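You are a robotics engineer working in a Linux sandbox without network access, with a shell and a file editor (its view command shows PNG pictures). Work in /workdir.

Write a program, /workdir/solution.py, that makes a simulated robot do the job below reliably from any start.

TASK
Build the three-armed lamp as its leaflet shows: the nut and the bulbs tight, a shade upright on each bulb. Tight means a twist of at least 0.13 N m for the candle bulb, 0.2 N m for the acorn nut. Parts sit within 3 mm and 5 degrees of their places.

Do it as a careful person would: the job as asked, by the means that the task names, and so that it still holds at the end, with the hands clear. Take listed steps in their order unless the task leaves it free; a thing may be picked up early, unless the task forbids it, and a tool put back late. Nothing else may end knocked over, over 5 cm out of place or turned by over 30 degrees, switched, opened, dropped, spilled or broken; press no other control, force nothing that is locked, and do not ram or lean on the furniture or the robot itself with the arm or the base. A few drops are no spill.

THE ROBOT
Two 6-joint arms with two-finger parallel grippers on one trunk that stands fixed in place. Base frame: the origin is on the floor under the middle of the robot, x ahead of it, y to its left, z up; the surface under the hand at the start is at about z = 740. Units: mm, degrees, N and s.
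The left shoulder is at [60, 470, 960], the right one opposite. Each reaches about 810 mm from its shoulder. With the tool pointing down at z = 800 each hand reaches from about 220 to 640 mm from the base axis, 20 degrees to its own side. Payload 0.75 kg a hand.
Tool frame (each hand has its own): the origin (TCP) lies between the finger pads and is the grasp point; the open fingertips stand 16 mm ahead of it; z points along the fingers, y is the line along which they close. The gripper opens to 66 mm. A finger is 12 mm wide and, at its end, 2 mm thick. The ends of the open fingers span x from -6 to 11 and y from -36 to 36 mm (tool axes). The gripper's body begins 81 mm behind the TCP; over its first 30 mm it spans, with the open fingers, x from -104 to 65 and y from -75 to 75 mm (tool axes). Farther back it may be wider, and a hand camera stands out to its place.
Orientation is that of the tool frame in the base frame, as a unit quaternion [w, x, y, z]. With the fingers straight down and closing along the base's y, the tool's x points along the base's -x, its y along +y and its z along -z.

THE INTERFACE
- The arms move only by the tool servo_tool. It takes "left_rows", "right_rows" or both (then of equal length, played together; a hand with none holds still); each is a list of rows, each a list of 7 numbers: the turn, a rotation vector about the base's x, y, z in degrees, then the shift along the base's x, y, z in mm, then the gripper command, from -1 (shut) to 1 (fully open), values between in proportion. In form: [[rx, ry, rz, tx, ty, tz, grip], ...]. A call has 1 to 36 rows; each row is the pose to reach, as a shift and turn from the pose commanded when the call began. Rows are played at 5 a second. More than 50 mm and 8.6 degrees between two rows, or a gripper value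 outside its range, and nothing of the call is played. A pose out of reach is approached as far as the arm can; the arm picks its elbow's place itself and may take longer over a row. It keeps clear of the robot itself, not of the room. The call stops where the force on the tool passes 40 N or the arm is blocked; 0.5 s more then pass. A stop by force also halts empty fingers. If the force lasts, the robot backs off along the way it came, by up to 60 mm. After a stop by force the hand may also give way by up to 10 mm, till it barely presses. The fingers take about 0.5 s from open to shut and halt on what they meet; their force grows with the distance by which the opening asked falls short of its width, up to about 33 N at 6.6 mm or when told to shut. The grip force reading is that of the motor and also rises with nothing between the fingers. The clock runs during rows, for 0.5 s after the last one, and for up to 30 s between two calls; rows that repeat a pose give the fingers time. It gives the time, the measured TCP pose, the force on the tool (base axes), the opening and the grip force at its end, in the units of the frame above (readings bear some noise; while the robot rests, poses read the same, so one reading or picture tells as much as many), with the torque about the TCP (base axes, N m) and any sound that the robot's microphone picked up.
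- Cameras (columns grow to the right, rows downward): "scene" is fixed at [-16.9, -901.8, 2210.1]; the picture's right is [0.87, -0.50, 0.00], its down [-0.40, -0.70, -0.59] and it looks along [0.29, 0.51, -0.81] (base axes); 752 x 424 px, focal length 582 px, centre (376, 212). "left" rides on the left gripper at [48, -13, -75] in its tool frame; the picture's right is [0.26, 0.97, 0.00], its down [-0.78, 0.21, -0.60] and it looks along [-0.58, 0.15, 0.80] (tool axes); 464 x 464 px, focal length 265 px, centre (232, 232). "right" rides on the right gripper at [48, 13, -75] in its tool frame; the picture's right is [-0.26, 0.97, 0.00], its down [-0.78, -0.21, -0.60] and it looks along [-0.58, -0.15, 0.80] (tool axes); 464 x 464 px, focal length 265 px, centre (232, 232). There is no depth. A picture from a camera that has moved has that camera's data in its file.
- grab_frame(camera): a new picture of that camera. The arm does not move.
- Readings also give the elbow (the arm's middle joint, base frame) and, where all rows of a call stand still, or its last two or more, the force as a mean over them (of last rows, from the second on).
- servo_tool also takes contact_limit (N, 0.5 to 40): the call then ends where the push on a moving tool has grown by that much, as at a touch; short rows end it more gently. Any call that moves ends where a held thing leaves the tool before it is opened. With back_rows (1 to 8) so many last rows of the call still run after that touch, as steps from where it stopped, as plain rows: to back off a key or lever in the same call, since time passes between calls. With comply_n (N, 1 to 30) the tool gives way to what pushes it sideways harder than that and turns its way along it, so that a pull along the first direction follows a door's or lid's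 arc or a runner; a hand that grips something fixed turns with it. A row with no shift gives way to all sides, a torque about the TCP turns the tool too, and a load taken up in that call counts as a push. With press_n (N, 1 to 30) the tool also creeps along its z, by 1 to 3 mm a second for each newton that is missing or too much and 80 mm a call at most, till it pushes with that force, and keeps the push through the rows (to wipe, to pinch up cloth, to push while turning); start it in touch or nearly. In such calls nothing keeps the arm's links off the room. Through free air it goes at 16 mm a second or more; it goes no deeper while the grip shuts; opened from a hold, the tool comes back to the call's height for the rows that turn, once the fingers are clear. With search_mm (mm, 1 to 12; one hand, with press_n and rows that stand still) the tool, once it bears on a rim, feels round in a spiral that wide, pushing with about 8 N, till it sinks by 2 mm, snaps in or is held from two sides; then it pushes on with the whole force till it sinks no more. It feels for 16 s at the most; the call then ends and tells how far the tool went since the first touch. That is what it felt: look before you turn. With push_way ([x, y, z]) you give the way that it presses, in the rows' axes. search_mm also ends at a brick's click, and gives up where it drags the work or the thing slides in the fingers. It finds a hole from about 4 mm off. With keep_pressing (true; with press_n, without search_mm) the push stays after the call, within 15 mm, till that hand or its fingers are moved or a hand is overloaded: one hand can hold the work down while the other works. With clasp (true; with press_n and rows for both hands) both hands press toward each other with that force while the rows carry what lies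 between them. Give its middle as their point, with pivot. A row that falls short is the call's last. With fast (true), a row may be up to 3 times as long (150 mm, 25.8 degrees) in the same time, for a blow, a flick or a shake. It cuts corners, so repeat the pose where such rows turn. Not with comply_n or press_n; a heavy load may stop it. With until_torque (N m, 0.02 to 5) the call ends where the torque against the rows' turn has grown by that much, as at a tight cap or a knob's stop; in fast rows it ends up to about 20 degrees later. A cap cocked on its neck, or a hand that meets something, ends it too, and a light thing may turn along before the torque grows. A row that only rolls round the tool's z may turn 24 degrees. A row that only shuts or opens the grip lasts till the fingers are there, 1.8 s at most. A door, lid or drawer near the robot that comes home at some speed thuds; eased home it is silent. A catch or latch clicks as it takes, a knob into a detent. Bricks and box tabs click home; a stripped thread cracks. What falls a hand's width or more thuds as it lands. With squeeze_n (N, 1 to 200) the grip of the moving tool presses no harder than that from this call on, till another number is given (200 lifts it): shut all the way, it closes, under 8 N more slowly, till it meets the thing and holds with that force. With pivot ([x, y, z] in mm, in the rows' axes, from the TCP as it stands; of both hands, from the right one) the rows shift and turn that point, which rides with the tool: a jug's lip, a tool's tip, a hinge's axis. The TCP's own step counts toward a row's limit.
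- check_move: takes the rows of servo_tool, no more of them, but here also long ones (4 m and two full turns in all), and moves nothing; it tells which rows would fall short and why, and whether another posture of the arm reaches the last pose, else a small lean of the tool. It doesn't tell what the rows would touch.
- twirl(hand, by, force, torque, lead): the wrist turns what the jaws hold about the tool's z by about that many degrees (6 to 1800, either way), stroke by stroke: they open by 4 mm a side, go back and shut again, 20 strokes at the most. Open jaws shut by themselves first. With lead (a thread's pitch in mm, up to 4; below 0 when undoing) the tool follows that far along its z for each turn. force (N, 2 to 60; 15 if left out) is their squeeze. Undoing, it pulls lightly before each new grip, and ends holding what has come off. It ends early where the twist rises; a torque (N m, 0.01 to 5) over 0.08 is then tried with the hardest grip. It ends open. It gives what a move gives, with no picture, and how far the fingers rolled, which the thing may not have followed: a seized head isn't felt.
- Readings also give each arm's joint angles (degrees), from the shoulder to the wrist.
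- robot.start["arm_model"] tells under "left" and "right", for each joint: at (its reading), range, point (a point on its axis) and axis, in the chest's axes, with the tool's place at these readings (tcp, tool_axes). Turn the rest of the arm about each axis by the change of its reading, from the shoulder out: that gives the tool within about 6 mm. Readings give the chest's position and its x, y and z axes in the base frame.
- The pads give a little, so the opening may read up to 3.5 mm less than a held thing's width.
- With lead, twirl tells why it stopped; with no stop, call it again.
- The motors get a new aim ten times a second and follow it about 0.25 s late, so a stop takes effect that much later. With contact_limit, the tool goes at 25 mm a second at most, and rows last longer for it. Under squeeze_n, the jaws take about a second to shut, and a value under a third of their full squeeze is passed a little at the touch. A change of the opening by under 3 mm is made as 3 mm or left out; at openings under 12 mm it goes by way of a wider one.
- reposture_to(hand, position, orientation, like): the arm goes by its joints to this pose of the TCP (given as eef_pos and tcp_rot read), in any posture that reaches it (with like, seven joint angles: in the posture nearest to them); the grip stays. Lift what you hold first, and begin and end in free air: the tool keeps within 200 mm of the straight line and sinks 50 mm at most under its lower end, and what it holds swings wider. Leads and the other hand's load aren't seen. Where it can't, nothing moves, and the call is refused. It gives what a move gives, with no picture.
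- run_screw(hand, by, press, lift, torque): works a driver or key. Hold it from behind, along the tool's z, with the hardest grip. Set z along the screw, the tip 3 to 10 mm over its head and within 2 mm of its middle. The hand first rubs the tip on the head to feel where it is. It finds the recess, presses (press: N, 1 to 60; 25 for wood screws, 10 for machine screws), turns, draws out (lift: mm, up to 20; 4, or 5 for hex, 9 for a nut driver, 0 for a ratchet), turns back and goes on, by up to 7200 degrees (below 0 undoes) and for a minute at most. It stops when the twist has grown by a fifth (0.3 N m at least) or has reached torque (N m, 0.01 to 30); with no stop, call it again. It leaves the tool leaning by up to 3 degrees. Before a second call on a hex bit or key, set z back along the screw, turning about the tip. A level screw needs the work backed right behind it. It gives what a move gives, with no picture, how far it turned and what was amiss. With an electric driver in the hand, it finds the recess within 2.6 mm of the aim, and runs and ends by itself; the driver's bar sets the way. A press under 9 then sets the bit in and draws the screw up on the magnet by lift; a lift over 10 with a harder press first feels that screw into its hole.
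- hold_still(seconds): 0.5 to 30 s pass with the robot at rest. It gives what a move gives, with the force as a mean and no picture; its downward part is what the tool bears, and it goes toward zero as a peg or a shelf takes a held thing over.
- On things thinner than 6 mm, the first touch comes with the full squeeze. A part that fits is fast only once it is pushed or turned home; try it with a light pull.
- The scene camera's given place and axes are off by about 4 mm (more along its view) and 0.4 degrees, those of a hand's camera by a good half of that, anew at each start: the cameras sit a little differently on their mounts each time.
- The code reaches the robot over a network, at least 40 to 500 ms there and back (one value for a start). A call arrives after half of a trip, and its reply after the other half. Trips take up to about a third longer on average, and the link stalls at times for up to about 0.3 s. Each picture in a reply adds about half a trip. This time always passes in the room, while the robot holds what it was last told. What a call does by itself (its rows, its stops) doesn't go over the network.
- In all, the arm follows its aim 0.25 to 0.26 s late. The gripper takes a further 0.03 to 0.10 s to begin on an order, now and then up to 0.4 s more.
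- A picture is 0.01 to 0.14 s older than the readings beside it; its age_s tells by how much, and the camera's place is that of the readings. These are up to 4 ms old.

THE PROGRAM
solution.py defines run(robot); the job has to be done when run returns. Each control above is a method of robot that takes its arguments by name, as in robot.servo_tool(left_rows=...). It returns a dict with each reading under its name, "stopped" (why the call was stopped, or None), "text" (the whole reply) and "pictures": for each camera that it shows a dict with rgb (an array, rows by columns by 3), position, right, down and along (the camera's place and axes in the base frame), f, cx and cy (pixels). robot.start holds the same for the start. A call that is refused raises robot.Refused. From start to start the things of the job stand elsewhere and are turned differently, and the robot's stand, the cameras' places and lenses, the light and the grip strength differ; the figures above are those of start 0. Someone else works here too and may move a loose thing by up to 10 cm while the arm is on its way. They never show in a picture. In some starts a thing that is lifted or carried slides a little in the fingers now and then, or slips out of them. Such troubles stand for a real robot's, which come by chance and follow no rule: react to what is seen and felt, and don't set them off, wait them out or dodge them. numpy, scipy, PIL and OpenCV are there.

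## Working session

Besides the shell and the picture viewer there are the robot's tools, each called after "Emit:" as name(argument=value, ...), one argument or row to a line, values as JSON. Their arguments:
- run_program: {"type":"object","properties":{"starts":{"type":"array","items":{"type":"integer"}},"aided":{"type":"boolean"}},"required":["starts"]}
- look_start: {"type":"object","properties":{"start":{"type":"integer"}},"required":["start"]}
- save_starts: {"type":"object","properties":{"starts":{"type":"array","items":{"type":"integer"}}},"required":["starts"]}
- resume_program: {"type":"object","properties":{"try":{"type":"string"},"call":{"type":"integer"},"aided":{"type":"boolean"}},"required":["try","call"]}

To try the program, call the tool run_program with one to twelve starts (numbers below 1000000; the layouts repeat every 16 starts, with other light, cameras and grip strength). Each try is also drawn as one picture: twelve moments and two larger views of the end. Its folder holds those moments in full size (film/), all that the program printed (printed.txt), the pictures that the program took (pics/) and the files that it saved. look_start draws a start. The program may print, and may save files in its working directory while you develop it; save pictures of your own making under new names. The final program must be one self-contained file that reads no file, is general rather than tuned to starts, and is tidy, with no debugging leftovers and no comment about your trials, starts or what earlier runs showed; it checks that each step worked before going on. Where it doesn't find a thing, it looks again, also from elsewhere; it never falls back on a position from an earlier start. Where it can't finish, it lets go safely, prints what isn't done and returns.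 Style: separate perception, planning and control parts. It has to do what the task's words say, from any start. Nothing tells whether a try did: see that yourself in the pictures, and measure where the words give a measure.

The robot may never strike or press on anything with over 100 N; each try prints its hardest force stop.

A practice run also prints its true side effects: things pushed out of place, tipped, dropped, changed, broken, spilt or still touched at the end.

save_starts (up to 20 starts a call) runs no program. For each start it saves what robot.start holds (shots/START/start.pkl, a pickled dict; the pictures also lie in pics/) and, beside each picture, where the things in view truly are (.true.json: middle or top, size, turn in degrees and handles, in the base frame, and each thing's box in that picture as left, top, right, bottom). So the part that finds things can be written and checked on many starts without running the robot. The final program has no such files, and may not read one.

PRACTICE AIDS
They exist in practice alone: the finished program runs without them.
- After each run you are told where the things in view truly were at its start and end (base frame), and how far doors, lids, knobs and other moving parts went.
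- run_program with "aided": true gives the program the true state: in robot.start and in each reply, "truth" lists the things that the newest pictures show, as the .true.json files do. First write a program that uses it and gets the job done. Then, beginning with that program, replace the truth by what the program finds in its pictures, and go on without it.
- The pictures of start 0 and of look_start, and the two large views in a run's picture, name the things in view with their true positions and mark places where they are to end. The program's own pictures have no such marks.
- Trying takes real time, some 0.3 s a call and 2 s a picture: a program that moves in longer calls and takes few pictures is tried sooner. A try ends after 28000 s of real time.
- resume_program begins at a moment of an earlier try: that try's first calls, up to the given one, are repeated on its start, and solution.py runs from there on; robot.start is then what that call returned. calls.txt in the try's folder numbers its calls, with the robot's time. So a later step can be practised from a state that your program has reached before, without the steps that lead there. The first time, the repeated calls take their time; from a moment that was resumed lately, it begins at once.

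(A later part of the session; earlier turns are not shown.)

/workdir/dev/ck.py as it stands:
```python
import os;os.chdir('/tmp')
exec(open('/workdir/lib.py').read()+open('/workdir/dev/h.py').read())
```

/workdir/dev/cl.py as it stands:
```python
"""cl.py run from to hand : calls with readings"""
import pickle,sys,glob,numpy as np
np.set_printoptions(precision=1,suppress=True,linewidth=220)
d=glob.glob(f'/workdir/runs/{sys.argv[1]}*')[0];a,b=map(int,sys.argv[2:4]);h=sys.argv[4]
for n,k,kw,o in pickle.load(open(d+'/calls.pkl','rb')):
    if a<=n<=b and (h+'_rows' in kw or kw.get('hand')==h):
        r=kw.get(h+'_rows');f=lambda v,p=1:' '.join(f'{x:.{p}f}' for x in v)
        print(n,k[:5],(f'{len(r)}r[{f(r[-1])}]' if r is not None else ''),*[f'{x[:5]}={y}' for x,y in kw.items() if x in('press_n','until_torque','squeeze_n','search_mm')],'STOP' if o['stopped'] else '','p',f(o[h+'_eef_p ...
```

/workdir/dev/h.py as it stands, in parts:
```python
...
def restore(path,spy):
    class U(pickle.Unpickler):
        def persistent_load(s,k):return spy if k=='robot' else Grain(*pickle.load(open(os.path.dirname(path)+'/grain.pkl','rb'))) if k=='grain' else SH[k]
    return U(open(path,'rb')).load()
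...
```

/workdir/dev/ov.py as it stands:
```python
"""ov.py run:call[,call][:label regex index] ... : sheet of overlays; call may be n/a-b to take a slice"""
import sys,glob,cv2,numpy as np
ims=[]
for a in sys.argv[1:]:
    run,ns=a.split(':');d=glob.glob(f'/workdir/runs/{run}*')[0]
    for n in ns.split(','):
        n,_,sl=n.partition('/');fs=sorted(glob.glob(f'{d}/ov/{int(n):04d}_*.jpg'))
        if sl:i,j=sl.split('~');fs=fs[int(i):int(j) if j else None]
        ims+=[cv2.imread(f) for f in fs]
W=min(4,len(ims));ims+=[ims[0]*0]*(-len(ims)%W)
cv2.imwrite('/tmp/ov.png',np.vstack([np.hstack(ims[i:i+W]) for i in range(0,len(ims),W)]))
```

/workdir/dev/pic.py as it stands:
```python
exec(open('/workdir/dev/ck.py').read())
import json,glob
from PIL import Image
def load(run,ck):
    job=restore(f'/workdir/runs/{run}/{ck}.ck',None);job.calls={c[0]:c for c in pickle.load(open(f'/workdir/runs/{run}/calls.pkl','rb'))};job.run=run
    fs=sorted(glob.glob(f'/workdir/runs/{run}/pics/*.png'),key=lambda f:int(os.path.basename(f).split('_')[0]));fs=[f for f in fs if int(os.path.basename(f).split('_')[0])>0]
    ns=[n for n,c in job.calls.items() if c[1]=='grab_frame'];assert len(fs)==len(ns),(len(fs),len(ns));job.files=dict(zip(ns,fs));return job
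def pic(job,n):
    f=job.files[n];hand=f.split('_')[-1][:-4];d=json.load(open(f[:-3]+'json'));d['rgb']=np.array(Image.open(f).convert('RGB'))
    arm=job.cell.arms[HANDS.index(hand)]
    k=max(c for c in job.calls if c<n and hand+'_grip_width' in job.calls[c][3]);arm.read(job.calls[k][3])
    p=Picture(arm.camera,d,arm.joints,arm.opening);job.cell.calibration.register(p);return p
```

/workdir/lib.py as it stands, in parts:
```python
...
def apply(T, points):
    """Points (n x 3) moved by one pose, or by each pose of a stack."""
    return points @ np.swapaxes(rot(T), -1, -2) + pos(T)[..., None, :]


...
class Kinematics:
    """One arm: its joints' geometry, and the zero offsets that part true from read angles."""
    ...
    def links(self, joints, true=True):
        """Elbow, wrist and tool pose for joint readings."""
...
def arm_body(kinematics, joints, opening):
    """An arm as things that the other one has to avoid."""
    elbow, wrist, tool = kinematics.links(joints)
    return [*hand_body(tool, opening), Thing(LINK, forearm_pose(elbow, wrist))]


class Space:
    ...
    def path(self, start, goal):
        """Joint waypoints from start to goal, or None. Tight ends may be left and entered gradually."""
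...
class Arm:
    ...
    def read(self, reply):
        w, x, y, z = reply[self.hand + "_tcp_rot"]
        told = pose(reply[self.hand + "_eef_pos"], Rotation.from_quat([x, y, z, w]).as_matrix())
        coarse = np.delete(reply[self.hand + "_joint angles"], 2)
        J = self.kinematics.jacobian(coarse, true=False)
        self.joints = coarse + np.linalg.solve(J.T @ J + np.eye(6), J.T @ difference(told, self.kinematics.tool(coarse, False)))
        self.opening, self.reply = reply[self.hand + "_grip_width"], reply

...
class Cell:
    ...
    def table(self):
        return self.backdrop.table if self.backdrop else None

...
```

```bash
cd /workdir; for n in 129 130 131 132 134 136; do python dev/lg.py 025_start$n; done; for r in runs/025_*; do echo $r; grep -E "tighten|stroke" $r/log.txt | grep -v " at " | awk '{ if ($2=="tighten") printf "\n  %s %s:", $3, $4; else printf " %s/%s", $NF, $3 }'; echo; done
```

```text
025_start129 46:coLv 61:HR 80:HL 99:arL 131:arL 162:arL > 213:coL 265:nuLv 283:nuL TL 481:slR 551:slR 584:slR 621:buL TR 741:buL TL 844:buL TL 942:shR 978:shR 1010:shL 1047:shR 1088 END clock 2161.8 cpu 163
025_start130 46:shRv 61:HR 85:HR 107:HR 125:arL 153:arL 186:arL > 233:coR 265:nuR TR 404:slR 433:slR 460:slR 489:buL TR 589:buL TL 686:buL TR 777:shR 811:shR 842:shR 888 END clock 2024.4 cpu 165
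025_start131 34:arLv [51 the arm is not where it should be] 61:arLv [79 the arm is not where it should be] 95:HL 115:HR 132:arL 165:arL > 215:arL > 261:coR 302:nuL TL 431:slR 462:slR 491:slR 521:buL TR 624:buL TL 718:buL TL 818:shR 847:shR 880:shRv 897:shR [916 the right arm cannot reach that far] [936 zero-size array to reduction operation maximum which has no identity] 968:shL [970 the shade is not where it was] [1025 the left arm was stopped on its way: stopped in row 7 (left hand): the] [1083 the left arm was stopped on its way: stopped in row 22 (left hand): th] [1178 the left arm was stopped on its way: stopped in row 12 (left hand): th] 1183 END clock 2533.8 cpu 255
025_start132 34:nuLv 52:coLv 68:buLv [83 the left hand did not get its grip] 93:buLv [106 the left hand did not get its grip] 122:buRv 138:HL 159:arL 191:arL > 234:arL > 281:coL [288 the left arm was stopped: stopped in row 7 (left hand): the held thing] 301:coL 339:nuL TL [408 the nut is not on its thread] 420:shRv 435:nuR TL 582:slR 612:slR 640:slR 676:buR TL 782:buL TR 882:buL TL 977:shR 1006:shR 1042:shR 1088 END clock 2178.9 cpu 187
025_start134 34:slLv 50:nuLv 67:HL 87:HL 105:arL 135:arL 164:arL > 213:coL 245:nuL TL 385:slR 417:slL 462:slL 488:buL TL 584:buL TL 680:buL TR 779:shR 811:shR 846:shL 873:shR 929 END clock 2050.5 cpu 144
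025_start136 34:nuRv 53:buRv 70:HR 91:HL 110:arL 139:arL 172:arL 204:coR 232:nuR TL [305 the nut is not on its thread] 317:nuLv 334:nuL TL 582:slR 611:slR 648:slR 679:buR TL 784:buL TL 891:buL TL 986:shR 1015:shR 1050:shR 1104 END clock 2153.3 cpu 145
runs/025_start129

  nut left: 23.7/0.0 23.7/0.0 23.7/0.0 23.7/0.0 23.7/0.0 24.4/0.0 23.7/0.29 24.1/0.23 23.7/0.3
  bulb right: 30.3/0.0 31.1/0.0 31.8/0.0 31.8/0.22
  bulb left: 31.4/0.0 32.2/0.0 31.4/0.0 32.2/0.23
  bulb left: 31.4/0.0 31.4/0.0 31.4/0.0 32.9/0.23
runs/025_start130

  nut right: 23.4/0.0 23.4/0.0 23.4/0.0 23.4/0.0 23.5/0.0 23.4/0.0 23.5/0.29
  bulb right: 30.9/0.0 31.7/0.0 31.7/0.0 32.3/0.23
  bulb left: 30.9/0.0 31.7/0.0 32.3/0.0 32.0/0.22
  bulb right: 31.4/0.0 32.2/0.0 32.3/0.0 32.7/0.24
runs/025_start131

  nut left: 23.4/0.0 23.7/0.0 23.4/0.0 23.4/0.0 23.4/0.0 23.4/0.0 23.7/0.3
  bulb right: 31.2/0.0 31.8/0.0 32.1/0.0 32.4/0.23
  bulb left: 31.5/0.0 31.8/0.0 31.8/0.0 33.3/0.23
  bulb left: 30.6/0.0 31.8/0.0 31.5/0.0 33.0/0.35
runs/025_start132

  nut left: 21.4/0.0
  nut left: 21.4/0.0 23.5/0.0 23.8/0.0 23.5/0.0 23.5/0.0 23.5/0.0 23.5/0.0 23.8/0.34
  bulb left: 31.6/0.0 31.3/0.0 33.3/0.0 32.3/0.24
  bulb right: 31.3/0.0 31.3/0.0 32.0/0.0 32.3/0.25
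  bulb left: 32.0/0.0 32.0/0.0 31.6/0.0 33.3/0.23
runs/025_start134

  nut left: 23.2/0.0 23.2/0.0 23.2/0.0 23.2/0.0 23.2/0.0 23.6/0.0 23.6/0.32
  bulb left: 31.6/0.0 31.0/0.0 32.5/0.0 31.3/0.23
  bulb left: 31.6/0.0 31.0/0.0 31.3/0.0 33.2/0.22
  bulb right: 31.0/0.0 31.0/0.0 31.6/0.0 32.2/0.25
runs/025_start136

  nut left: 21.3/0.0
  nut left: 23.5/0.0 23.5/0.0 23.5/0.04 23.5/0.0 23.7/0.0 23.7/0.0 24.8/0.25 22.2/0.15 23.7/0.2 21.4/0.26
  bulb left: 31.7/0.0 31.5/0.0 32.9/0.0 32.2/0.22
  bulb left: 31.3/0.0 32.2/0.12 31.9/0.0 32.1/0.23
  bulb left: 31.5/0.0 31.9/0.0 32.6/0.0 31.5/0.24
```

```bash
cd /workdir; python dev/lg.py 025_start136 255 318 'refit (column|arm)' | cut -c1-150; python dev/cl.py 025_start136 280 305 left | cut -c1-150; python dev/lg.py 025_start132 370 410 'refit (column|arm)' | cut -c1-150;  python dev/cl.py 025_start132 388 408 left | cut -c1-150
```

```text
 258 load nut [.72 -2.3 -1.2 -.40 -.22 .14] [.74 .77] [44 47]
 258 lined [2.8 .68 -1.8]
 262 load nut [-.20 -.45 .31 -.19 .22 .24] [.70 .73] [44 46]
 262 lined [.89 .35 1.8]
 267 pressed [.62 .19 -.59]
 269 load nut [.73 -.92 -1.2 .01 -.39 .08] [.76 .69] [46 46]
 269 lowered [2.2 .56 -.56]
 274 refit nut [1.8 .95 -.02 -.35 .66 -.52] [.71 .83] [60 58] q .77
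 274 inspect [2.1 .75 -.52]
 274 ---- mark clock 544 cpu 61 mem 547
 280 refit nut [-.95 -.60 .00 .10 -1.3 .39] [.68 .98] [57 39] q .80
 280 tighten nut left [1.1 1.3 .39]
 283 around .40 [.05 -.13 .07 .23 .31 -.47]
 295 stroke .00 idle .12 left 7.3 w 21.3
 305 MISHAP the nut is not on its thread
 305 at tighten < next_move < work
 317 look at [339 79 891] 4
 317 recheck arm rack [513 257 767] [-2.0 .72 .14] q .85
 317 recheck bulb rack [338 286 751] [-.04 -.13 -.22] q .96
 317 recheck bulb [412 411 757] [-.56 -.13 1.0] q .85
 317 recheck sleeve [315 -84 764] [.16 -.47 -.26] q .74
 317 recheck column [338 78 805] [.14 -.31 .35] q .76
 317 recheck nut [338 78 889] [-1.7 3.6 -2.5] q .17
 317 stock [('nut', [332, -134, 753], .60)]
 317 ---- mark clock 632 cpu 66 mem 547
 317 fetch nut [332 -134 753] left scores [-14.7] width 30.7 lean 30.0 shift to [491 566 753]
281 servo 7r[0.5 0.4 -0.2 -1.7 1.6 -47.7 1.0]  p 339.4 82.9 913.9 F 0 0 2 Tz -0.04 j6 160.2 w 66.0
282 servo 6r[-0.0 -0.0 -0.8 -0.4 0.7 -22.5 1.0]  p 338.2 84.1 890.8 F 1 -1 2 Tz 0.03 j6 160.2 w 66.0
283 servo 1r[-0.1 -0.1 -0.1 0.6 -0.4 -1.2 1.0]  p 339.1 84.0 889.0 F 1 -1 1 Tz -0.02 j6 160.2 w 66.0
284 servo 1r[-0.9 -0.7 0.6 3.1 -0.9 7.7 1.0]  p 339.0 84.4 888.8 F 1 -2 -0 Tz 0.01 j6 160.2 w 66.0
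285 servo 2r[-0.3 -0.1 5.8 0.0 0.0 0.0 1.0]  p 339.4 83.9 888.9 F 2 -2 1 Tz -0.07 j6 165.5 w 66.0
286 servo 3r[0.3 0.1 -6.0 0.0 0.0 0.0 1.0]  p 339.1 84.2 889.0 F -0 0 -1 Tz 0.12 j6 160.4 w 66.0
289 servo 1r[0.5 0.8 0.1 -0.1 2.4 -13.4 1.0]  p 339.5 83.2 885.0 F -0 0 2 Tz 0.02 j6 160.4 w 66.0
290 servo 1r[0.2 0.3 -0.2 -0.5 0.7 -3.5 1.0]  p 337.8 83.2 881.5 F 0 -0 1 Tz 0.05 j6 160.0 w 66.0
291 servo 1r[0.5 -0.3 -0.1 1.3 1.5 -0.2 1.0]  p 338.8 84.4 879.9 F 0 -1 3 Tz 0.08 j6 159.5 w 66.0
292 servo 6r[0.0 0.0 0.0 0.0 0.0 0.0 -1.0] squee=200  p 338.8 84.7 879.8 F -2 1 3 Tz -0.03 j6 159.5 w 21.3
293 servo 1r[-1.2 -0.6 -0.3 -0.8 -4.3 2.9 -1.0]  p 339.2 84.4 879.8 F -0 1 2 Tz -0.01 j6 159.5 w 21.3
294 servo 21r[7.3 3.4 -159.8 0.0 0.0 0.0 -1.0] until=0.08  p 337.0 81.2 879.9 F 0 -2 3 Tz 0.09 j6 0.2 w 21.3
295 servo 21r[7.3 3.4 -159.8 0.0 0.0 0.0 -1.0] until=0.08  p 337.6 81.6 879.9 F -0 -1 2 Tz 0.05 j6 -160.5 w 21.3
296 servo 2r[0.0 0.0 0.0 0.0 0.0 0.0 1.0]  p 337.2 82.0 879.9 F -1 1 0 Tz 0.01 j6 -160.4 w 66.0
297 servo 1r[-0.5 -0.1 -0.1 -1.6 -2.6 5.2 1.0]  p 337.1 82.8 879.9 F -1 2 -1 Tz -0.04 j6 -160.5 w 66.0
298 servo 16r[1.6 0.4 -33.5 0.0 0.0 0.0 1.0]  p 336.7 82.0 880.3 F 0 -1 -1 Tz -0.05 j6 165.7 w 66.0
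299 servo 3r[0.3 0.1 -6.0 0.0 0.0 0.0 1.0]  p 337.4 81.7 880.2 F 1 -2 -0 Tz 0.05 j6 160.5 w 66.0
302 servo 1r[0.1 -0.2 0.2 5.6 2.9 2.7 1.0]  p 339.9 84.6 880.4 F -2 1 -2 Tz 0.09 j6 159.8 w 66.0
303 servo 1r[0.2 -0.1 -0.1 -4.0 -2.4 0.5 1.0]  p 340.2 84.7 880.5 F 0 1 -1 Tz -0.06 j6 159.8 w 66.0
304 servo 1r[0.2 -0.0 0.0 -1.2 -0.3 0.4 1.0]  p 338.6 85.4 881.3 F -2 2 -2 Tz -0.02 j6 160.4 w 66.0
305 servo 6r[0.0 0.0 0.0 0.0 0.0 0.0 -1.0] squee=200  p 338.6 85.2 881.5 F -1 2 0 Tz -0.01 j6 160.5 w 7.2
 371 load nut [-.23 -.44 .38 1.3 .15 .69] [.76 .55] [48 56]
 371 lowered [.37 .19 -.55]
 376 refit nut [-.58 -.79 .00 .10 .30 -.66] [.92 .61] [53 68] q .74
 376 inspect [.98 .32 -.66]
 376 ---- mark clock 762 cpu 87 mem 701
 383 refit nut [-.07 .52 -.00 -.50 -1.7 .32] [.56 .88] [52 42] q .69
 383 tighten nut left [.52 1.7 .32]
 386 around .49 [.06 .04 -.04 -.66 .21 .02]
 397 stroke .00 idle .09 left 7.2 w 21.4
 408 MISHAP the nut is not on its thread
 408 at tighten < next_move < work
388 servo 2r[-0.3 0.4 5.9 0.0 0.0 0.0 1.0]  p 324.4 12.7 890.5 F 2 -4 -0 Tz -0.07 j6 165.5 w 65.6
389 servo 3r[0.3 -0.4 -6.0 0.0 0.0 0.0 1.0]  p 324.2 13.0 890.6 F -1 0 -0 Tz 0.09 j6 160.6 w 65.6
392 servo 2r[0.7 0.4 -0.2 2.2 2.9 -15.3 1.0]  p 325.1 12.2 886.5 F 0 -1 1 Tz 0.01 j6 159.9 w 65.6
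393 servo 1r[0.5 0.4 0.5 -0.3 1.4 -3.4 1.0]  p 324.6 13.5 881.7 F -0 1 2 Tz -0.02 j6 159.9 w 65.6
394 servo 6r[0.0 0.0 0.0 0.0 0.0 0.0 -1.0] squee=200  p 325.1 14.3 881.0 F -1 3 1 Tz -0.01 j6 159.9 w 22.4
395 servo 1r[-0.9 -0.4 -0.2 -0.8 -2.9 3.9 -1.0]  p 325.4 14.0 881.0 F 0 1 1 Tz 0.00 j6 159.9 w 22.4
396 servo 21r[7.9 -11.2 -159.4 0.0 0.0 0.0 -1.0] until=0.08  p 323.1 12.8 881.0 F -0 -0 3 Tz 0.09 j6 0.1 w 21.4
397 servo 21r[7.9 -11.2 -159.4 0.0 0.0 0.0 -1.0] until=0.08  p 327.3 14.0 881.0 F -1 0 2 Tz 0.06 j6 -159.6 w 21.4
398 servo 2r[0.0 0.0 0.0 0.0 0.0 0.0 1.0]  p 327.2 14.1 880.9 F -1 1 0 Tz 0.05 j6 -159.7 w 66.0
399 servo 1r[-0.4 -0.4 0.4 2.1 -0.1 5.0 1.0]  p 327.4 14.3 881.4 F 0 -2 0 Tz 0.04 j6 -159.7 w 66.0
400 servo 16r[2.0 -2.6 -34.2 0.0 0.0 0.0 1.0]  p 327.3 13.3 881.6 F 1 -3 -0 Tz -0.06 j6 165.4 w 66.0
401 servo 3r[0.3 -0.5 -6.0 0.0 0.0 0.0 1.0]  p 327.3 13.7 881.7 F 1 -2 0 Tz 0.05 j6 160.4 w 66.0
404 servo 1r[-0.3 -0.2 -0.9 -3.8 -4.6 4.4 1.0]  p 326.0 12.8 882.6 F -1 3 -2 Tz 0.06 j6 159.7 w 66.0
405 servo 1r[-0.2 0.0 0.5 -0.8 0.1 3.5 1.0]  p 323.8 12.4 882.9 F 0 0 -3 Tz -0.07 j6 159.9 w 66.0
406 servo 1r[0.3 0.2 0.7 3.6 4.6 -2.9 1.0]  p 323.9 12.2 883.1 F 2 -5 -0 Tz -0.01 j6 159.9 w 66.0
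407 servo 1r[0.0 0.0 0.2 0.9 1.0 -0.2 1.0]  p 324.9 13.0 882.8 F 4 -6 -1 Tz -0.10 j6 160.1 w 66.0
408 servo 6r[0.0 0.0 0.0 0.0 0.0 0.0 -1.0] squee=200  p 325.3 13.2 882.8 F 2 -5 1 Tz -0.02 j6 160.1 w 7.1
```

```bash
cd /workdir; python dev/ov.py 025_start136:288,301 025_start132:391,403; python dev/cl.py 025_start129 315 345 left | cut -c1-150 | grep -E "squee=200|until"; python dev/cl.py 025_start136 375 400 left | cut -c1-150 | grep -E "squee=200|until"; python dev/cl.py 025_start132 470 500 left | cut -c1-150 | grep -E "squee=200|until"
```

```text
338 servo 6r[0.0 0.0 0.0 0.0 0.0 0.0 -1.0] squee=200  p 375.6 44.1 883.2 F -1 1 4 Tz 0.00 j6 160.0 w 23.7
340 servo 21r[-5.0 -6.9 -159.8 0.0 0.0 0.0 -1.0] until=0.08  p 374.5 45.7 882.4 F -5 6 0 Tz 0.11 j6 0.3 w 23.7
341 servo 21r[-5.0 -6.9 -159.8 0.0 0.0 0.0 -1.0] until=0.08  p 376.1 44.1 881.8 F 0 1 0 Tz 0.08 j6 -159.5 w 23.7
389 servo 6r[0.0 0.0 0.0 0.0 0.0 0.0 -1.0] squee=200  p 338.4 85.6 881.3 F 0 0 3 Tz 0.01 j6 159.8 w 23.5
391 servo 21r[7.7 2.8 -159.8 0.0 0.0 0.0 -1.0] until=0.08  p 339.7 82.7 880.8 F 2 -5 3 Tz 0.12 j6 0.3 w 23.5
392 servo 21r[7.7 2.8 -159.8 0.0 0.0 0.0 -1.0] until=0.08  p 337.4 84.4 880.3 F -2 2 2 Tz 0.11 j6 -159.5 w 23.5
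399 servo 6r[0.0 0.0 0.0 0.0 0.0 0.0 -1.0] squee=200  p 339.0 83.5 880.8 F -2 3 -0 Tz 0.07 j6 160.3 w 23.5
496 servo 6r[0.0 0.0 0.0 0.0 0.0 0.0 -1.0] squee=200  p 324.9 13.8 880.7 F 2 -2 5 Tz 0.09 j6 160.0 w 23.5
498 servo 21r[8.8 -12.2 -159.3 0.0 0.0 0.0 -1.0] until=0.08  p 325.9 13.1 881.2 F 0 -1 1 Tz 0.06 j6 0.4 w 21.4
499 servo 21r[8.8 -12.2 -159.3 0.0 0.0 0.0 -1.0] until=0.08  p 324.0 12.2 881.2 F -1 1 1 Tz 0.06 j6 -159.4 w 21.4
```

View /tmp/ov.png

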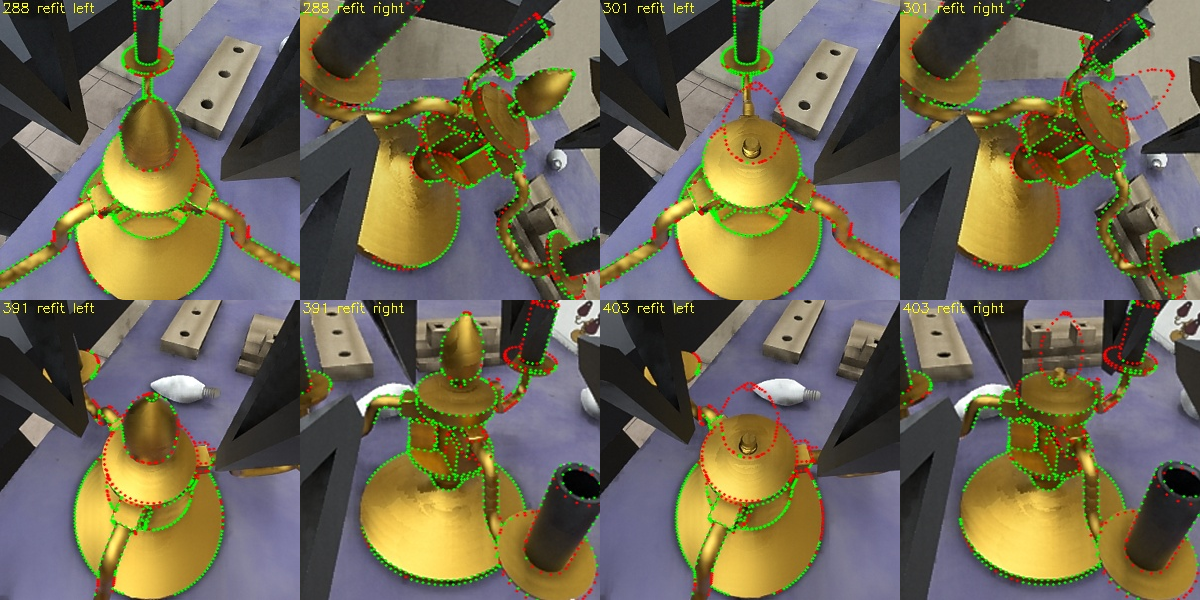

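```bash
cd /workdir; python dev/lg.py 025_start136 440 582 'refit' | cut -c1-190; python dev/lg.py 025_start129 380 481 'refit' | cut -c1-190; python dev/lg.py 025_start131 875 1190 'refit (column|arm)' | cut -c1-230
```

```text
 446 stroke .00 idle .08 left 2.5 w 23.7
 459 stroke .00 idle .11 left 1.4 w 23.7
 469 call {'until_torque': .08} | stopped in row 17 (left hand): the torque grew by the amount asked
 498 twists [.00 .12 .15 .19 .12 .17 .16 .16 .19 .19 .19 .19 .24 .17 .23 .21 .23 .19 .22 .25 .26 .25 .20 .23 .20 .19 .18 .19 .17 .16] idle .05 rolled 165
 498 stroke .25 idle .05 left .29 w 24.8
 509 call {'until_torque': .08} | stopped in row 3 (left hand): the torque grew by the amount asked
 521 twists [.00 .04 .01 .06 .18 .11 -.02 .06 .04 .08 .13 -.07 -.07] idle .07 rolled -136
 521 stroke .15 idle .07 left .20 w 22.2
 532 call {'until_torque': .08} | stopped in row 2 (left hand): the torque grew by the amount asked
 547 twists [.00 .14 .18 .19 .19 .21 .16 .15 .01 .06 -.07 .08 .18 .12 .14 .20] idle .05 rolled -134
 547 stroke .20 idle .05 left .12 w 23.7
 558 call {'until_torque': .08} | stopped in row 3 (left hand): the torque grew by the amount asked
 578 twists [.00 .18 .11 .10 .14 .18 .14 .02 -.05 .08 .20 .18 .29 .22 .13 .21 .05 .03 .09 .11 .10] idle .05 rolled -126
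 578 stroke .26 idle .05 left -.00 w 21.4
 582 inspect [1.4 1.3 .31]
 582 ---- mark clock 1120 cpu 83 mem 547
 582 fetch sleeve [533 -292 764] right scores [4.6 4.8 4.8] width 28 lean .08 tilt .00 [1.6 1.1]
 389 stroke .00 idle .07 left 3.0 w 23.7
 401 stroke .00 idle .05 left 1.9 w 24.4
 414 call {'until_torque': .08} | stopped in row 16 (left hand): the torque grew by the amount asked
 433 twists [.00 .18 .22 .23 .24 .25 .18 .27 .21 .29 .28 .23 .29 .28 .00 .07 .10 .12 .16 .19] idle .05 rolled 149
 433 stroke .29 idle .05 left .87 w 23.7
 447 call {'until_torque': .08} | stopped in row 3 (left hand): the torque grew by the amount asked
 459 twists [.00 .17 .24 .11 .12 .16 .10 .20 .22 .21 .23 .24 .19] idle .04 rolled -138
 459 stroke .23 idle .04 left .79 w 24.1
 473 call {'until_torque': .08} | stopped in row 3 (left hand): the torque grew by the amount asked
 477 twists [.00 .15 .20 .32 .28] idle .06 rolled -138
 477 stroke .30 idle .06 left .72 w 23.7
 481 inspect [.76 1.6 .18]
 481 ---- mark clock 959 cpu 84 mem 546
 481 fetch sleeve [467 -122 764] right scores [4.2 4.2 4.2] width 28 lean .11 tilt .00 [1.6 .71]
 875 load shade [1.7 .83 .24 1.1 -1.6 -.42] [.52 .71] [376 254]
 875 lowered [2.5 3.3 -1.3]
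 880 refit shade [-1.2 1.5 -.00 -1.4 -1.1 .68] [.76 .64] [309 422] q .68
 880 inspect [1.9 1.8 .68]
 880 ---- mark clock 1705 cpu 123 mem 544
 880 fetch shade [656 -163 778] right scores [4.7] width 6.5 lean 33.2 shift to [480 -480 740]
 882 refit shade [.03 -.18 -.00 -1.4 -.14 .64] [.72] [323] q .65
 887 around .64 [-.08 .22 -.08 .03 -.90 -.28]
 888 shut [-.44 .14 -.10 2.0 -2.8 .17] width 6.5 3.9
 897 refit shade [.05 .27 .00 2.3 1.3 -.43] [.74] [291] q .69
 897 ---- mark clock 1743 cpu 127 mem 544
 897 fetch shade [483 -478 780] right scores [.38] width 6.5 lean 46.3 tilt 46.5 [1.3 -.31]
 900 refit shade [-.69 .08 -.00 2.2 -1.4 -.43] [.63] [342] q .59
 905 around .81 [-.48 .18 .58 -.12 1.1 .45]
 906 shut [-.22 -.04 -.06 -.59 -.99 -1.1] width 6.5 7.2
 913 load shade [-.09 2.6 -.96 8.2 3.2 5.7] [.33 .49] [355 197]
 913 lined [2.9 12.5 18.6]
 916 load shade [-5.5 7.8 .78 6.0 4.2 3.4] [.53 .61] [376 212]
 916 lined [7.7 9.0 3.9]
 916 MISHAP the right arm cannot reach that far
 916 at go < line_up < mount < fit_one < add_part < next_move < work
 928 look at [461 86 1013] 4
 936 look at [461 86 760] 4
 936 recheck arm rack [558 308 767] [.16 -.84 -.12] q .72
 936 recheck bulb rack [383 337 751] [.15 -.91 .07] q .90
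 936 recheck sleeve board [404 -207 753] [-.20 .06 .11] q .88
 936 recheck column [371 15.0 807] [.05 -.07 -.16] q .44
 936 MISHAP zero-size array to reduction operation maximum which has no identity
 936 at _amax < erase < __init__ < recheck < look_again < take_bearings < work
 968 recheck arm rack [558 307 767] [-.12 .24 -.09] q .80
 968 recheck bulb rack [383 336 751] [-.18 .73 .07] q .90
 968 recheck sleeve board [404 -207 753] [.15 -.01 -.13] q .88
 968 recheck column [371 15.0 807] [-.08 -.07 -.31] q .66
 968 stock []
 968 ---- mark clock 1907 cpu 143 mem 544
 968 fetch shade [461 86 1013] left scores [5.1] width 6.5 lean 18.8 tilt 17.5 [1.3 -.27]
 970 refit shade [1.1 -.14 .15 -.01 1.7 -.01] [.14] [390] q .09
 970 MISHAP the shade is not where it was
 970 at grip < pick_up < fetch < fit_one < add_part < next_move < work
 978 look at [461 86 1013] 4
 978 recheck arm rack [558 308 767] [-.25 -.24 .49] q .84
 978 recheck bulb rack [383 337 751] [.06 -.58 .25] q .96
 978 recheck shade [461 86 1013] [.56 2.9 1.5] q .03
 978 stock []
 984 look at [461 86 1013] 3
 990 look at [440 104 878] 3
 997 look at [440 92 798] 3
 997 stock []
1003 look at [276 96 854] 3
1009 look at [404 20.0 818] 3
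1015 look at [656 380 794] 3
1015 stock []
1021 look at [424 -200 778] 3
1025 call {} | stopped in row 7 (left hand): the arm was blocked
1025 MISHAP the left arm was stopped on its way: stopped in row 7 (left hand): the arm was blocked
1025 at follow < view < look_at < search < look_again < take_bearings < work
1035 look at [461 86 1013] 4
1035 recheck arm rack [557 307 768] [.15 -.03 -.15] q .83
1035 recheck bulb rack [383 336 752] [.10 -.23 -.16] q .95
1035 recheck sleeve board [404 -207 753] [-.10 .11 .06] q .85
1035 recheck column [371 15.0 806] [.01 .04 .02] q .47
1035 stock []
1041 look at [448 104 902] 3
1048 look at [440 80 826] 3
1048 stock []
1054 look at [536 128 742] 3
1060 look at [552 248 798] 3
1060 stock []
1066 look at [280 504 742] 3
1072 look at [388 -12.0 810] 3
1080 look at [284 88 846] 3
1080 stock []
1083 call {} | stopped in row 22 (left hand): the arm was blocked (forearm on something outside)
1083 MISHAP the left arm was stopped on its way: stopped in row 22 (left hand): the arm was blocked (forearm on something outside)
1083 at follow < view < look_at < search < look_again < take_bearings < work
1116 recheck arm rack [558 307 768] [.19 .24 -.31] q .80
1116 recheck bulb rack [383 336 751] [-.20 .60 -.15] q .89
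1116 recheck sleeve board [404 -207 753] [.09 -.03 -.00] q .87
1116 recheck column [371 15.0 806] [-.03 -.08 -.12] q .66
1116 stock []
1122 look at [464 104 890] 3
1129 look at [460 -612 778] 3
1129 stock []
1136 look at [380 -92 802] 3
1142 look at [420 -88 878] 3
1149 look at [268 144 770] 3
1149 stock []
1156 look at [268 -172 746] 3
1162 look at [268 -92 774] 3
1169 look at [284 64 878] 3
1169 stock []
1175 look at [816 -616 766] 3
1178 call {} | stopped in row 12 (left hand): the arm was blocked (hand on something outside)
1178 MISHAP the left arm was stopped on its way: stopped in row 12 (left hand): the arm was blocked (hand on something outside)
1178 at follow < view < look_at < search < look_again < take_bearings < work
1183 END clock 2534 cpu 255
```

```bash
cd /workdir; cat > dev/tw.py <<'EOF'
"""tw.py runs: raw twists of the fine steps"""
import pickle,sys,glob,numpy as np
for d in sorted(sum([glob.glob(f'/workdir/runs/{a}*') for a in sys.argv[1:]],[])):
    try:C=pickle.load(open(d+'/calls.pkl','rb'))
    except Exception:continue
    free={'left':[],'right':[]};cur=None;out=[]
    for n,k,kw,o in C:
        if k!='servo_tool':continue
        h='left' if 'left_rows' in kw else 'right';r=kw[h+'_rows'];w=o[h+'_grip_width'];tz=o[h+'_torque'][2]
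        if 'until_torque' in kw:
            if not o['stopped']:free[h].append(tz)
            elif w<27:cur=[n,h,o[h+'_grasp_force'],o[h+'_eef_pos'][2],[],[]];out.append(cur)
            else:cur=None
        elif cur and len(r)==3 and r[-1][6]==-1 and abs(r[-1][2]+1.6)<0.2:cur[4].append(tz);cur[5].append(w)
    for n,h,g,z,t,w in out:
        if len(t)>2:print(d[-8:],n,h,f'F{g:.0f} z{z:.0f} free {np.mean(free[h]):.3f}+-{np.std(free[h]):.2f} n{len(t)} peak3 {np.convolve(t,np.ones(3)/3,"valid").max():.2f} max {max(t):.2f} w {w[0]}-{w[-1]}')
EOF
python dev/tw.py 024 025
```

```text
start112 414 right F26 z884 free 0.076+-0.02 n8 peak3 0.32 max 0.38 w 24.7-24.7
start117 321 left F21 z885 free 0.091+-0.02 n11 peak3 0.28 max 0.29 w 24.6-23.4
start117 342 left F22 z883 free 0.091+-0.02 n13 peak3 0.28 max 0.31 w 23.7-22.8
start117 367 left F21 z886 free 0.091+-0.02 n6 peak3 0.30 max 0.32 w 24.6-24.6
start119 503 left F23 z883 free 0.088+-0.03 n9 peak3 0.31 max 0.35 w 23.7-24.1
start122 507 left F33 z884 free 0.074+-0.02 n8 peak3 0.37 max 0.41 w 24.4-24.4
start124 345 right F23 z884 free 0.084+-0.03 n14 peak3 0.22 max 0.33 w 23.1-19.8
start124 401 right F23 z885 free 0.084+-0.03 n14 peak3 0.25 max 0.27 w 24.6-23.7
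start124 425 right F23 z887 free 0.084+-0.03 n18 peak3 0.27 max 0.43 w 24.6-23.1
start129 414 left F26 z881 free 0.083+-0.03 n19 peak3 0.32 max 0.34 w 23.7-23.7
start129 447 left F26 z884 free 0.083+-0.03 n12 peak3 0.27 max 0.28 w 25.2-24.1
start129 473 left F26 z881 free 0.083+-0.03 n4 peak3 0.33 max 0.38 w 23.7-23.7
start130 394 right F33 z882 free 0.089+-0.02 n6 peak3 0.35 max 0.37 w 23.6-23.5
start131 421 left F30 z881 free 0.089+-0.03 n6 peak3 0.35 max 0.37 w 23.7-23.7
start132 575 left F20 z882 free 0.082+-0.03 n3 peak3 0.31 max 0.37 w 23.8-23.8
start134 371 left F33 z881 free 0.090+-0.02 n10 peak3 0.38 max 0.42 w 23.6-23.6
start136 414 left F25 z880 free 0.102+-0.02 n7 peak3 0.13 max 0.14 w 23.5-23.5
start136 469 left F25 z879 free 0.102+-0.02 n29 peak3 0.30 max 0.31 w 23.7-24.8
start136 509 left F25 z882 free 0.102+-0.02 n12 peak3 0.19 max 0.25 w 24.1-22.2
start136 532 left F25 z882 free 0.102+-0.02 n15 peak3 0.25 max 0.26 w 24.4-23.7
start136 558 left F25 z881 free 0.102+-0.02 n20 peak3 0.28 max 0.34 w 24.3-21.4
```

```bash
cd /workdir; python dev/cl.py 025_start131 914 921 right | cut -c1-170; python - <<'EOF'
import pickle,numpy as np
np.set_printoptions(precision=0,suppress=True,linewidth=200)
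C={c[0]:c for c in pickle.load(open('/workdir/runs/025_start131/calls.pkl','rb'))}
for n in (1023,1025,1081,1083,1176,1178):
    _,k,kw,o=C[n]
    if k!='servo_tool':print(n,k);continue
    print(n,len(kw.get('left_rows',[])),'L',o['left_eef_pos'],'elbow',o['left_elbow'],o['left_joint angles'],o['left_contact_force'],'R',o['right_eef_pos'],o['right_elbow'],o['stopped'])
EOF
```

```text
914 servo 6r[-0.6 2.5 -0.6 -8.4 6.0 -10.0 -1.0]  p 434.9 109.6 1057.9 F -6 -9 -3 Tz 0.04 j6 -159.0 w 4.5
917 servo 6r[0.0 0.0 0.0 0.0 0.0 0.0 -1.0] squee=10  p 434.7 110.0 1058.0 F -4 -8 -3 Tz 0.06 j6 -158.9 w 4.5
918 servo 2r[0.0 0.0 0.0 0.0 0.0 0.0 -0.4]  p 434.6 110.2 1058.0 F 1 1 1 Tz 0.02 j6 -158.9 w 19.5
919 servo 14r[-0.3 -0.3 0.9 -21.9 -30.9 88.1 -0.4]  p 413.3 80.6 1147.5 F -4 -6 -2 Tz -0.03 j6 -159.5 w 19.5
920 servo 19r[10.1 51.9 -96.8 -105.3 -462.9 -142.8 -0.4]  p 305.2 -380.6 1014.3 F 3 1 1 Tz 0.08 j6 -90.6 w 19.5
1023 grab_frame
1025 14 L [563.7, 758.4, 959.5] elbow [247.9, 657.0, 1112.1] [-44.8, 49.0, 0.0, 45.2, 49.1, 88.5, 122.9] [-3.6, -5.0, -2.1] R [487.9, -147.9, 943.5] [253.1, -347.9, 1162.9] stopped in row 7 (left hand): the arm was blocked; the commanded pose is now the measured one
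1081 29 L [436.3, 667.4, 909.7] elbow [224.9, 493.9, 1216.0] [-8.4, 21.8, 0.0, 101.6, -47.9, 71.2, -79.5] [1.0, 0.1, 2.5] R [297.5, -382.5, 1009.8] [-10.8, -496.0, 1256.1] None
1083 23 L [345.3, 784.8, 900.6] elbow [169.1, 637.8, 1191.1] [-56.9, 29.7, 0.0, 82.3, 19.8, 86.6, -127.2] [-1.2, -1.7, 0.2] R [297.5, -382.5, 1009.9] [-10.8, -496.0, 1256.1] stopped in row 22 (left hand): the arm was blocked (forearm on something outside); the commanded pose is now the measured one
1176 21 L [338.9, 626.6, 904.6] elbow [241.0, 524.9, 1200.0] [-16.9, 27.0, 0.0, 95.4, -20.5, 100.9, -36.3] [4.8, 1.4, -2.1] R [715.6, -491.1, 927.2] [288.9, -454.1, 1162.0] None
1178 15 L [285.9, 767.8, 931.1] elbow [210.0, 650.1, 1157.0] [-50.1, 38.7, 0.0, 69.0, -5.8, 119.5, -66.6] [-1.0, -2.6, -0.1] R [715.7, -491.3, 926.8] [288.9, -454.1, 1162.0] stopped in row 12 (left hand): the arm was blocked (hand on something outside); the commanded pose is now the measured one
```

View /workdir/runs/025_start131/film.png

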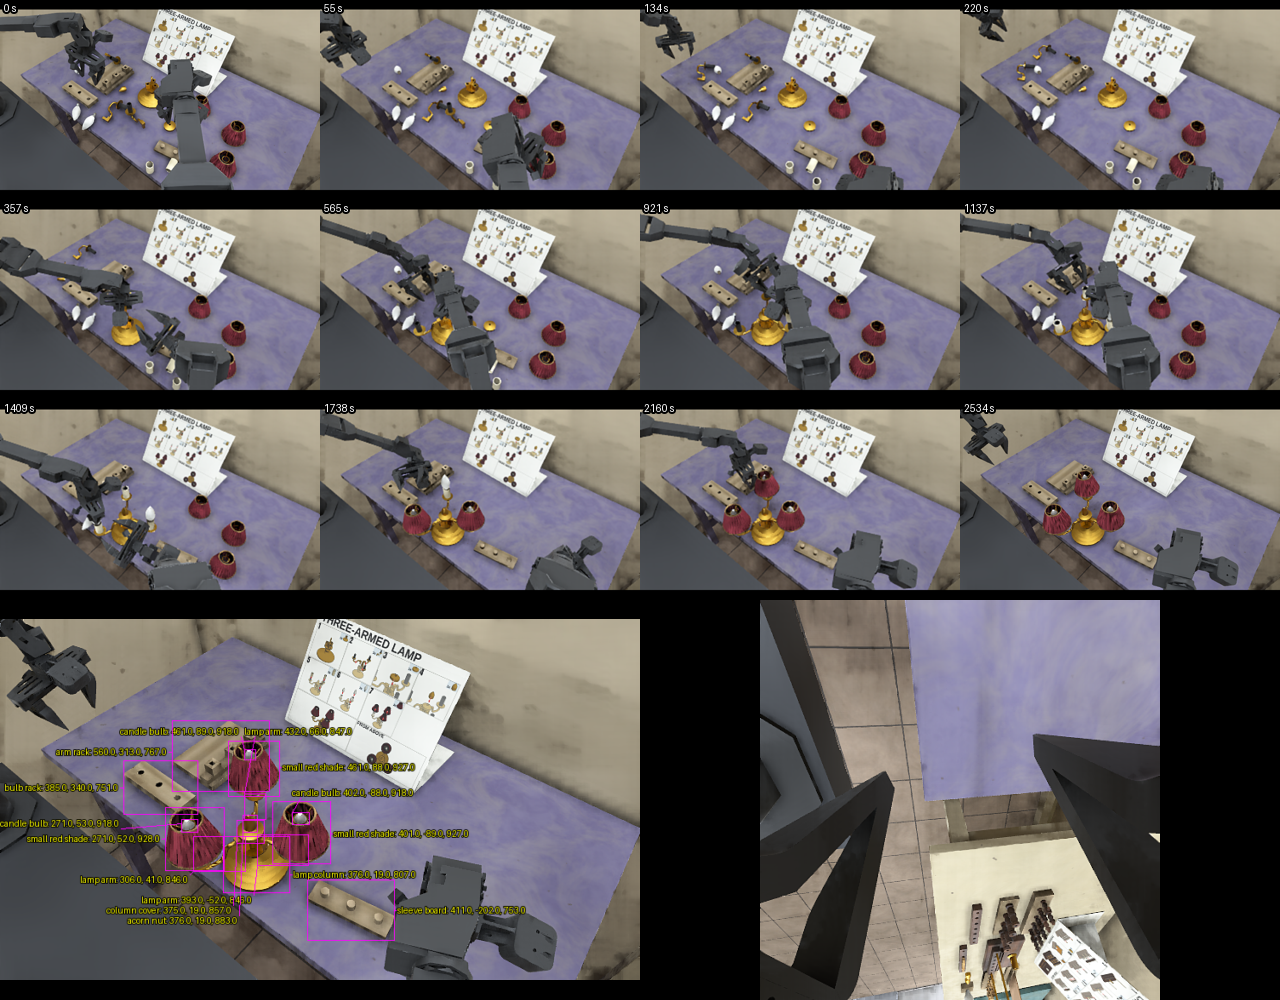

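```bash
cd /workdir; cat > /tmp/t2.py <<'EOF'
exec(open('/workdir/dev/pic.py').read())
np.set_printoptions(precision=0)
LAY=pickle.load(open('/workdir/dev/layouts.pkl','rb'))
for n in range(16):
    tb=np.array(LAY[n][1]);print(n,tb.min(0)[:2],tb.max(0)[:2],end=' | ')
print()
def extent(hand,o):
    k=Kinematics(hand);j=np.delete(o[hand+'_joint angles'],2);e,w,T=k.links(j)
    P=np.vstack([apply(t.T,t.shape.points) for t in arm_body(k,j,o[hand+'_grip_width'])]);return P
job=load('025_start131',34);tb=job.cell.table.hull.points;print('131 table',tb[::2,:2].tolist())
for n in (1025,1083,1178):
    P=extent('left',job.calls[n][3]);print(n,P[P[:,1].argmax()])
for d in sorted(glob.glob('/workdir/runs/02[45]_*')):
    C=pickle.load(open(d+'/calls.pkl','rb'));ck=sorted(int(os.path.basename(f)[:-3]) for f in glob.glob(d+'/*.ck'))[0]
    tb=restore(f'{d}/{ck}.ck',None).cell.table.hull.points
    L=np.array([extent('left',c[3]).max(0) for c in C if c[1]=='servo_tool']);R=np.array([(extent('right',c[3])*[1,-1,1]).max(0) for c in C if c[1]=='servo_tool'])
    print(d[-3:],'table',tb.min(0)[:2],tb.max(0)[:2],'L max x,y',L.max(0)[:2],'survey',L[:14].max(0)[:2],'R',R.max(0)[:2])
EOF
python /tmp/t2.py; ls shots | head -30; python - <<'EOF'
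import cv2,numpy as np,glob
ims=[cv2.resize(cv2.imread(glob.glob(f'/workdir/shots/{n}/pics/*scene.png')[0]),(376,212)) for n in range(16)]
cv2.imwrite('/tmp/sc.png',np.vstack([np.hstack(ims[i:i+4]) for i in range(0,16,4)]))
EOF
```

```text
0 [ 275. -597.] [883. 705.] | 1 [ 288. -600.] [876. 700.] | 2 [ 184. -648.] [876. 648.] | 3 [ 276. -608.] [876. 688.] | 4 [ 173. -598.] [883. 706.] | 5 [ 280. -600.] [876. 696.] | 6 [ 276. -520.] [876. 756.] | 7 [ 284. -596.] [876. 700.] | 8 [ 236. -652.] [876. 644.] | 9 [ 236. -652.] [876. 644.] | 10 [ 276. -516.] [876. 756.] | 11 [ 288. -604.] [876. 696.] | 12 [ 184. -650.] [880. 648.] | 13 [ 280. -696.] [876. 608.] | 14 [ 228. -652.] [876. 644.] | 15 [ 284. -564.] [876. 748.] | 
131 table [[276.0, -608.0], [876.0, -608.0], [876.0, 692.0], [276.0, 692.0]]
1025 [ 479.  892. 1085.]
1083 [ 338.  899. 1057.]
1178 [345. 898. 977.]
112 table [ 276. -596.] [876. 704.] L max x,y [719. 829.] survey [696. 736.] R [701. 736.]
114 table [ 184. -652.] [876. 644.] L max x,y [697. 737.] survey [696. 736.] R [698. 737.]
117 table [ 284. -600.] [876. 700.] L max x,y [695. 739.] survey [695. 739.] R [730. 737.]
119 table [ 284. -596.] [876. 700.] L max x,y [733. 735.] survey [696. 735.] R [698. 737.]
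122 table [ 276. -516.] [876. 756.] L max x,y [737. 736.] survey [695. 736.] R [698. 736.]
124 table [ 184. -648.] [876. 648.] L max x,y [694. 736.] survey [694. 736.] R [698. 735.]
129 table [ 288. -604.] [876. 696.] L max x,y [781. 780.] survey [696. 739.] R [703. 737.]
130 table [ 184. -648.] [876. 644.] L max x,y [695. 736.] survey [695. 736.] R [699. 735.]
131 table [ 276. -608.] [876. 692.] L max x,y [706. 899.] survey [695. 737.] R [782. 860.]
132 table [ 173. -599.] [884. 707.] L max x,y [714. 821.] survey [695. 735.] R [697. 736.]
134 table [ 276. -520.] [876. 756.] L max x,y [697. 825.] survey [697. 736.] R [712. 737.]
136 table [ 236. -652.] [876. 644.] L max x,y [733. 745.] survey [695. 735.] R [698. 735.]
0
1
10
11
12
13
14
15
2
3
4
5
6
7
8
9
```

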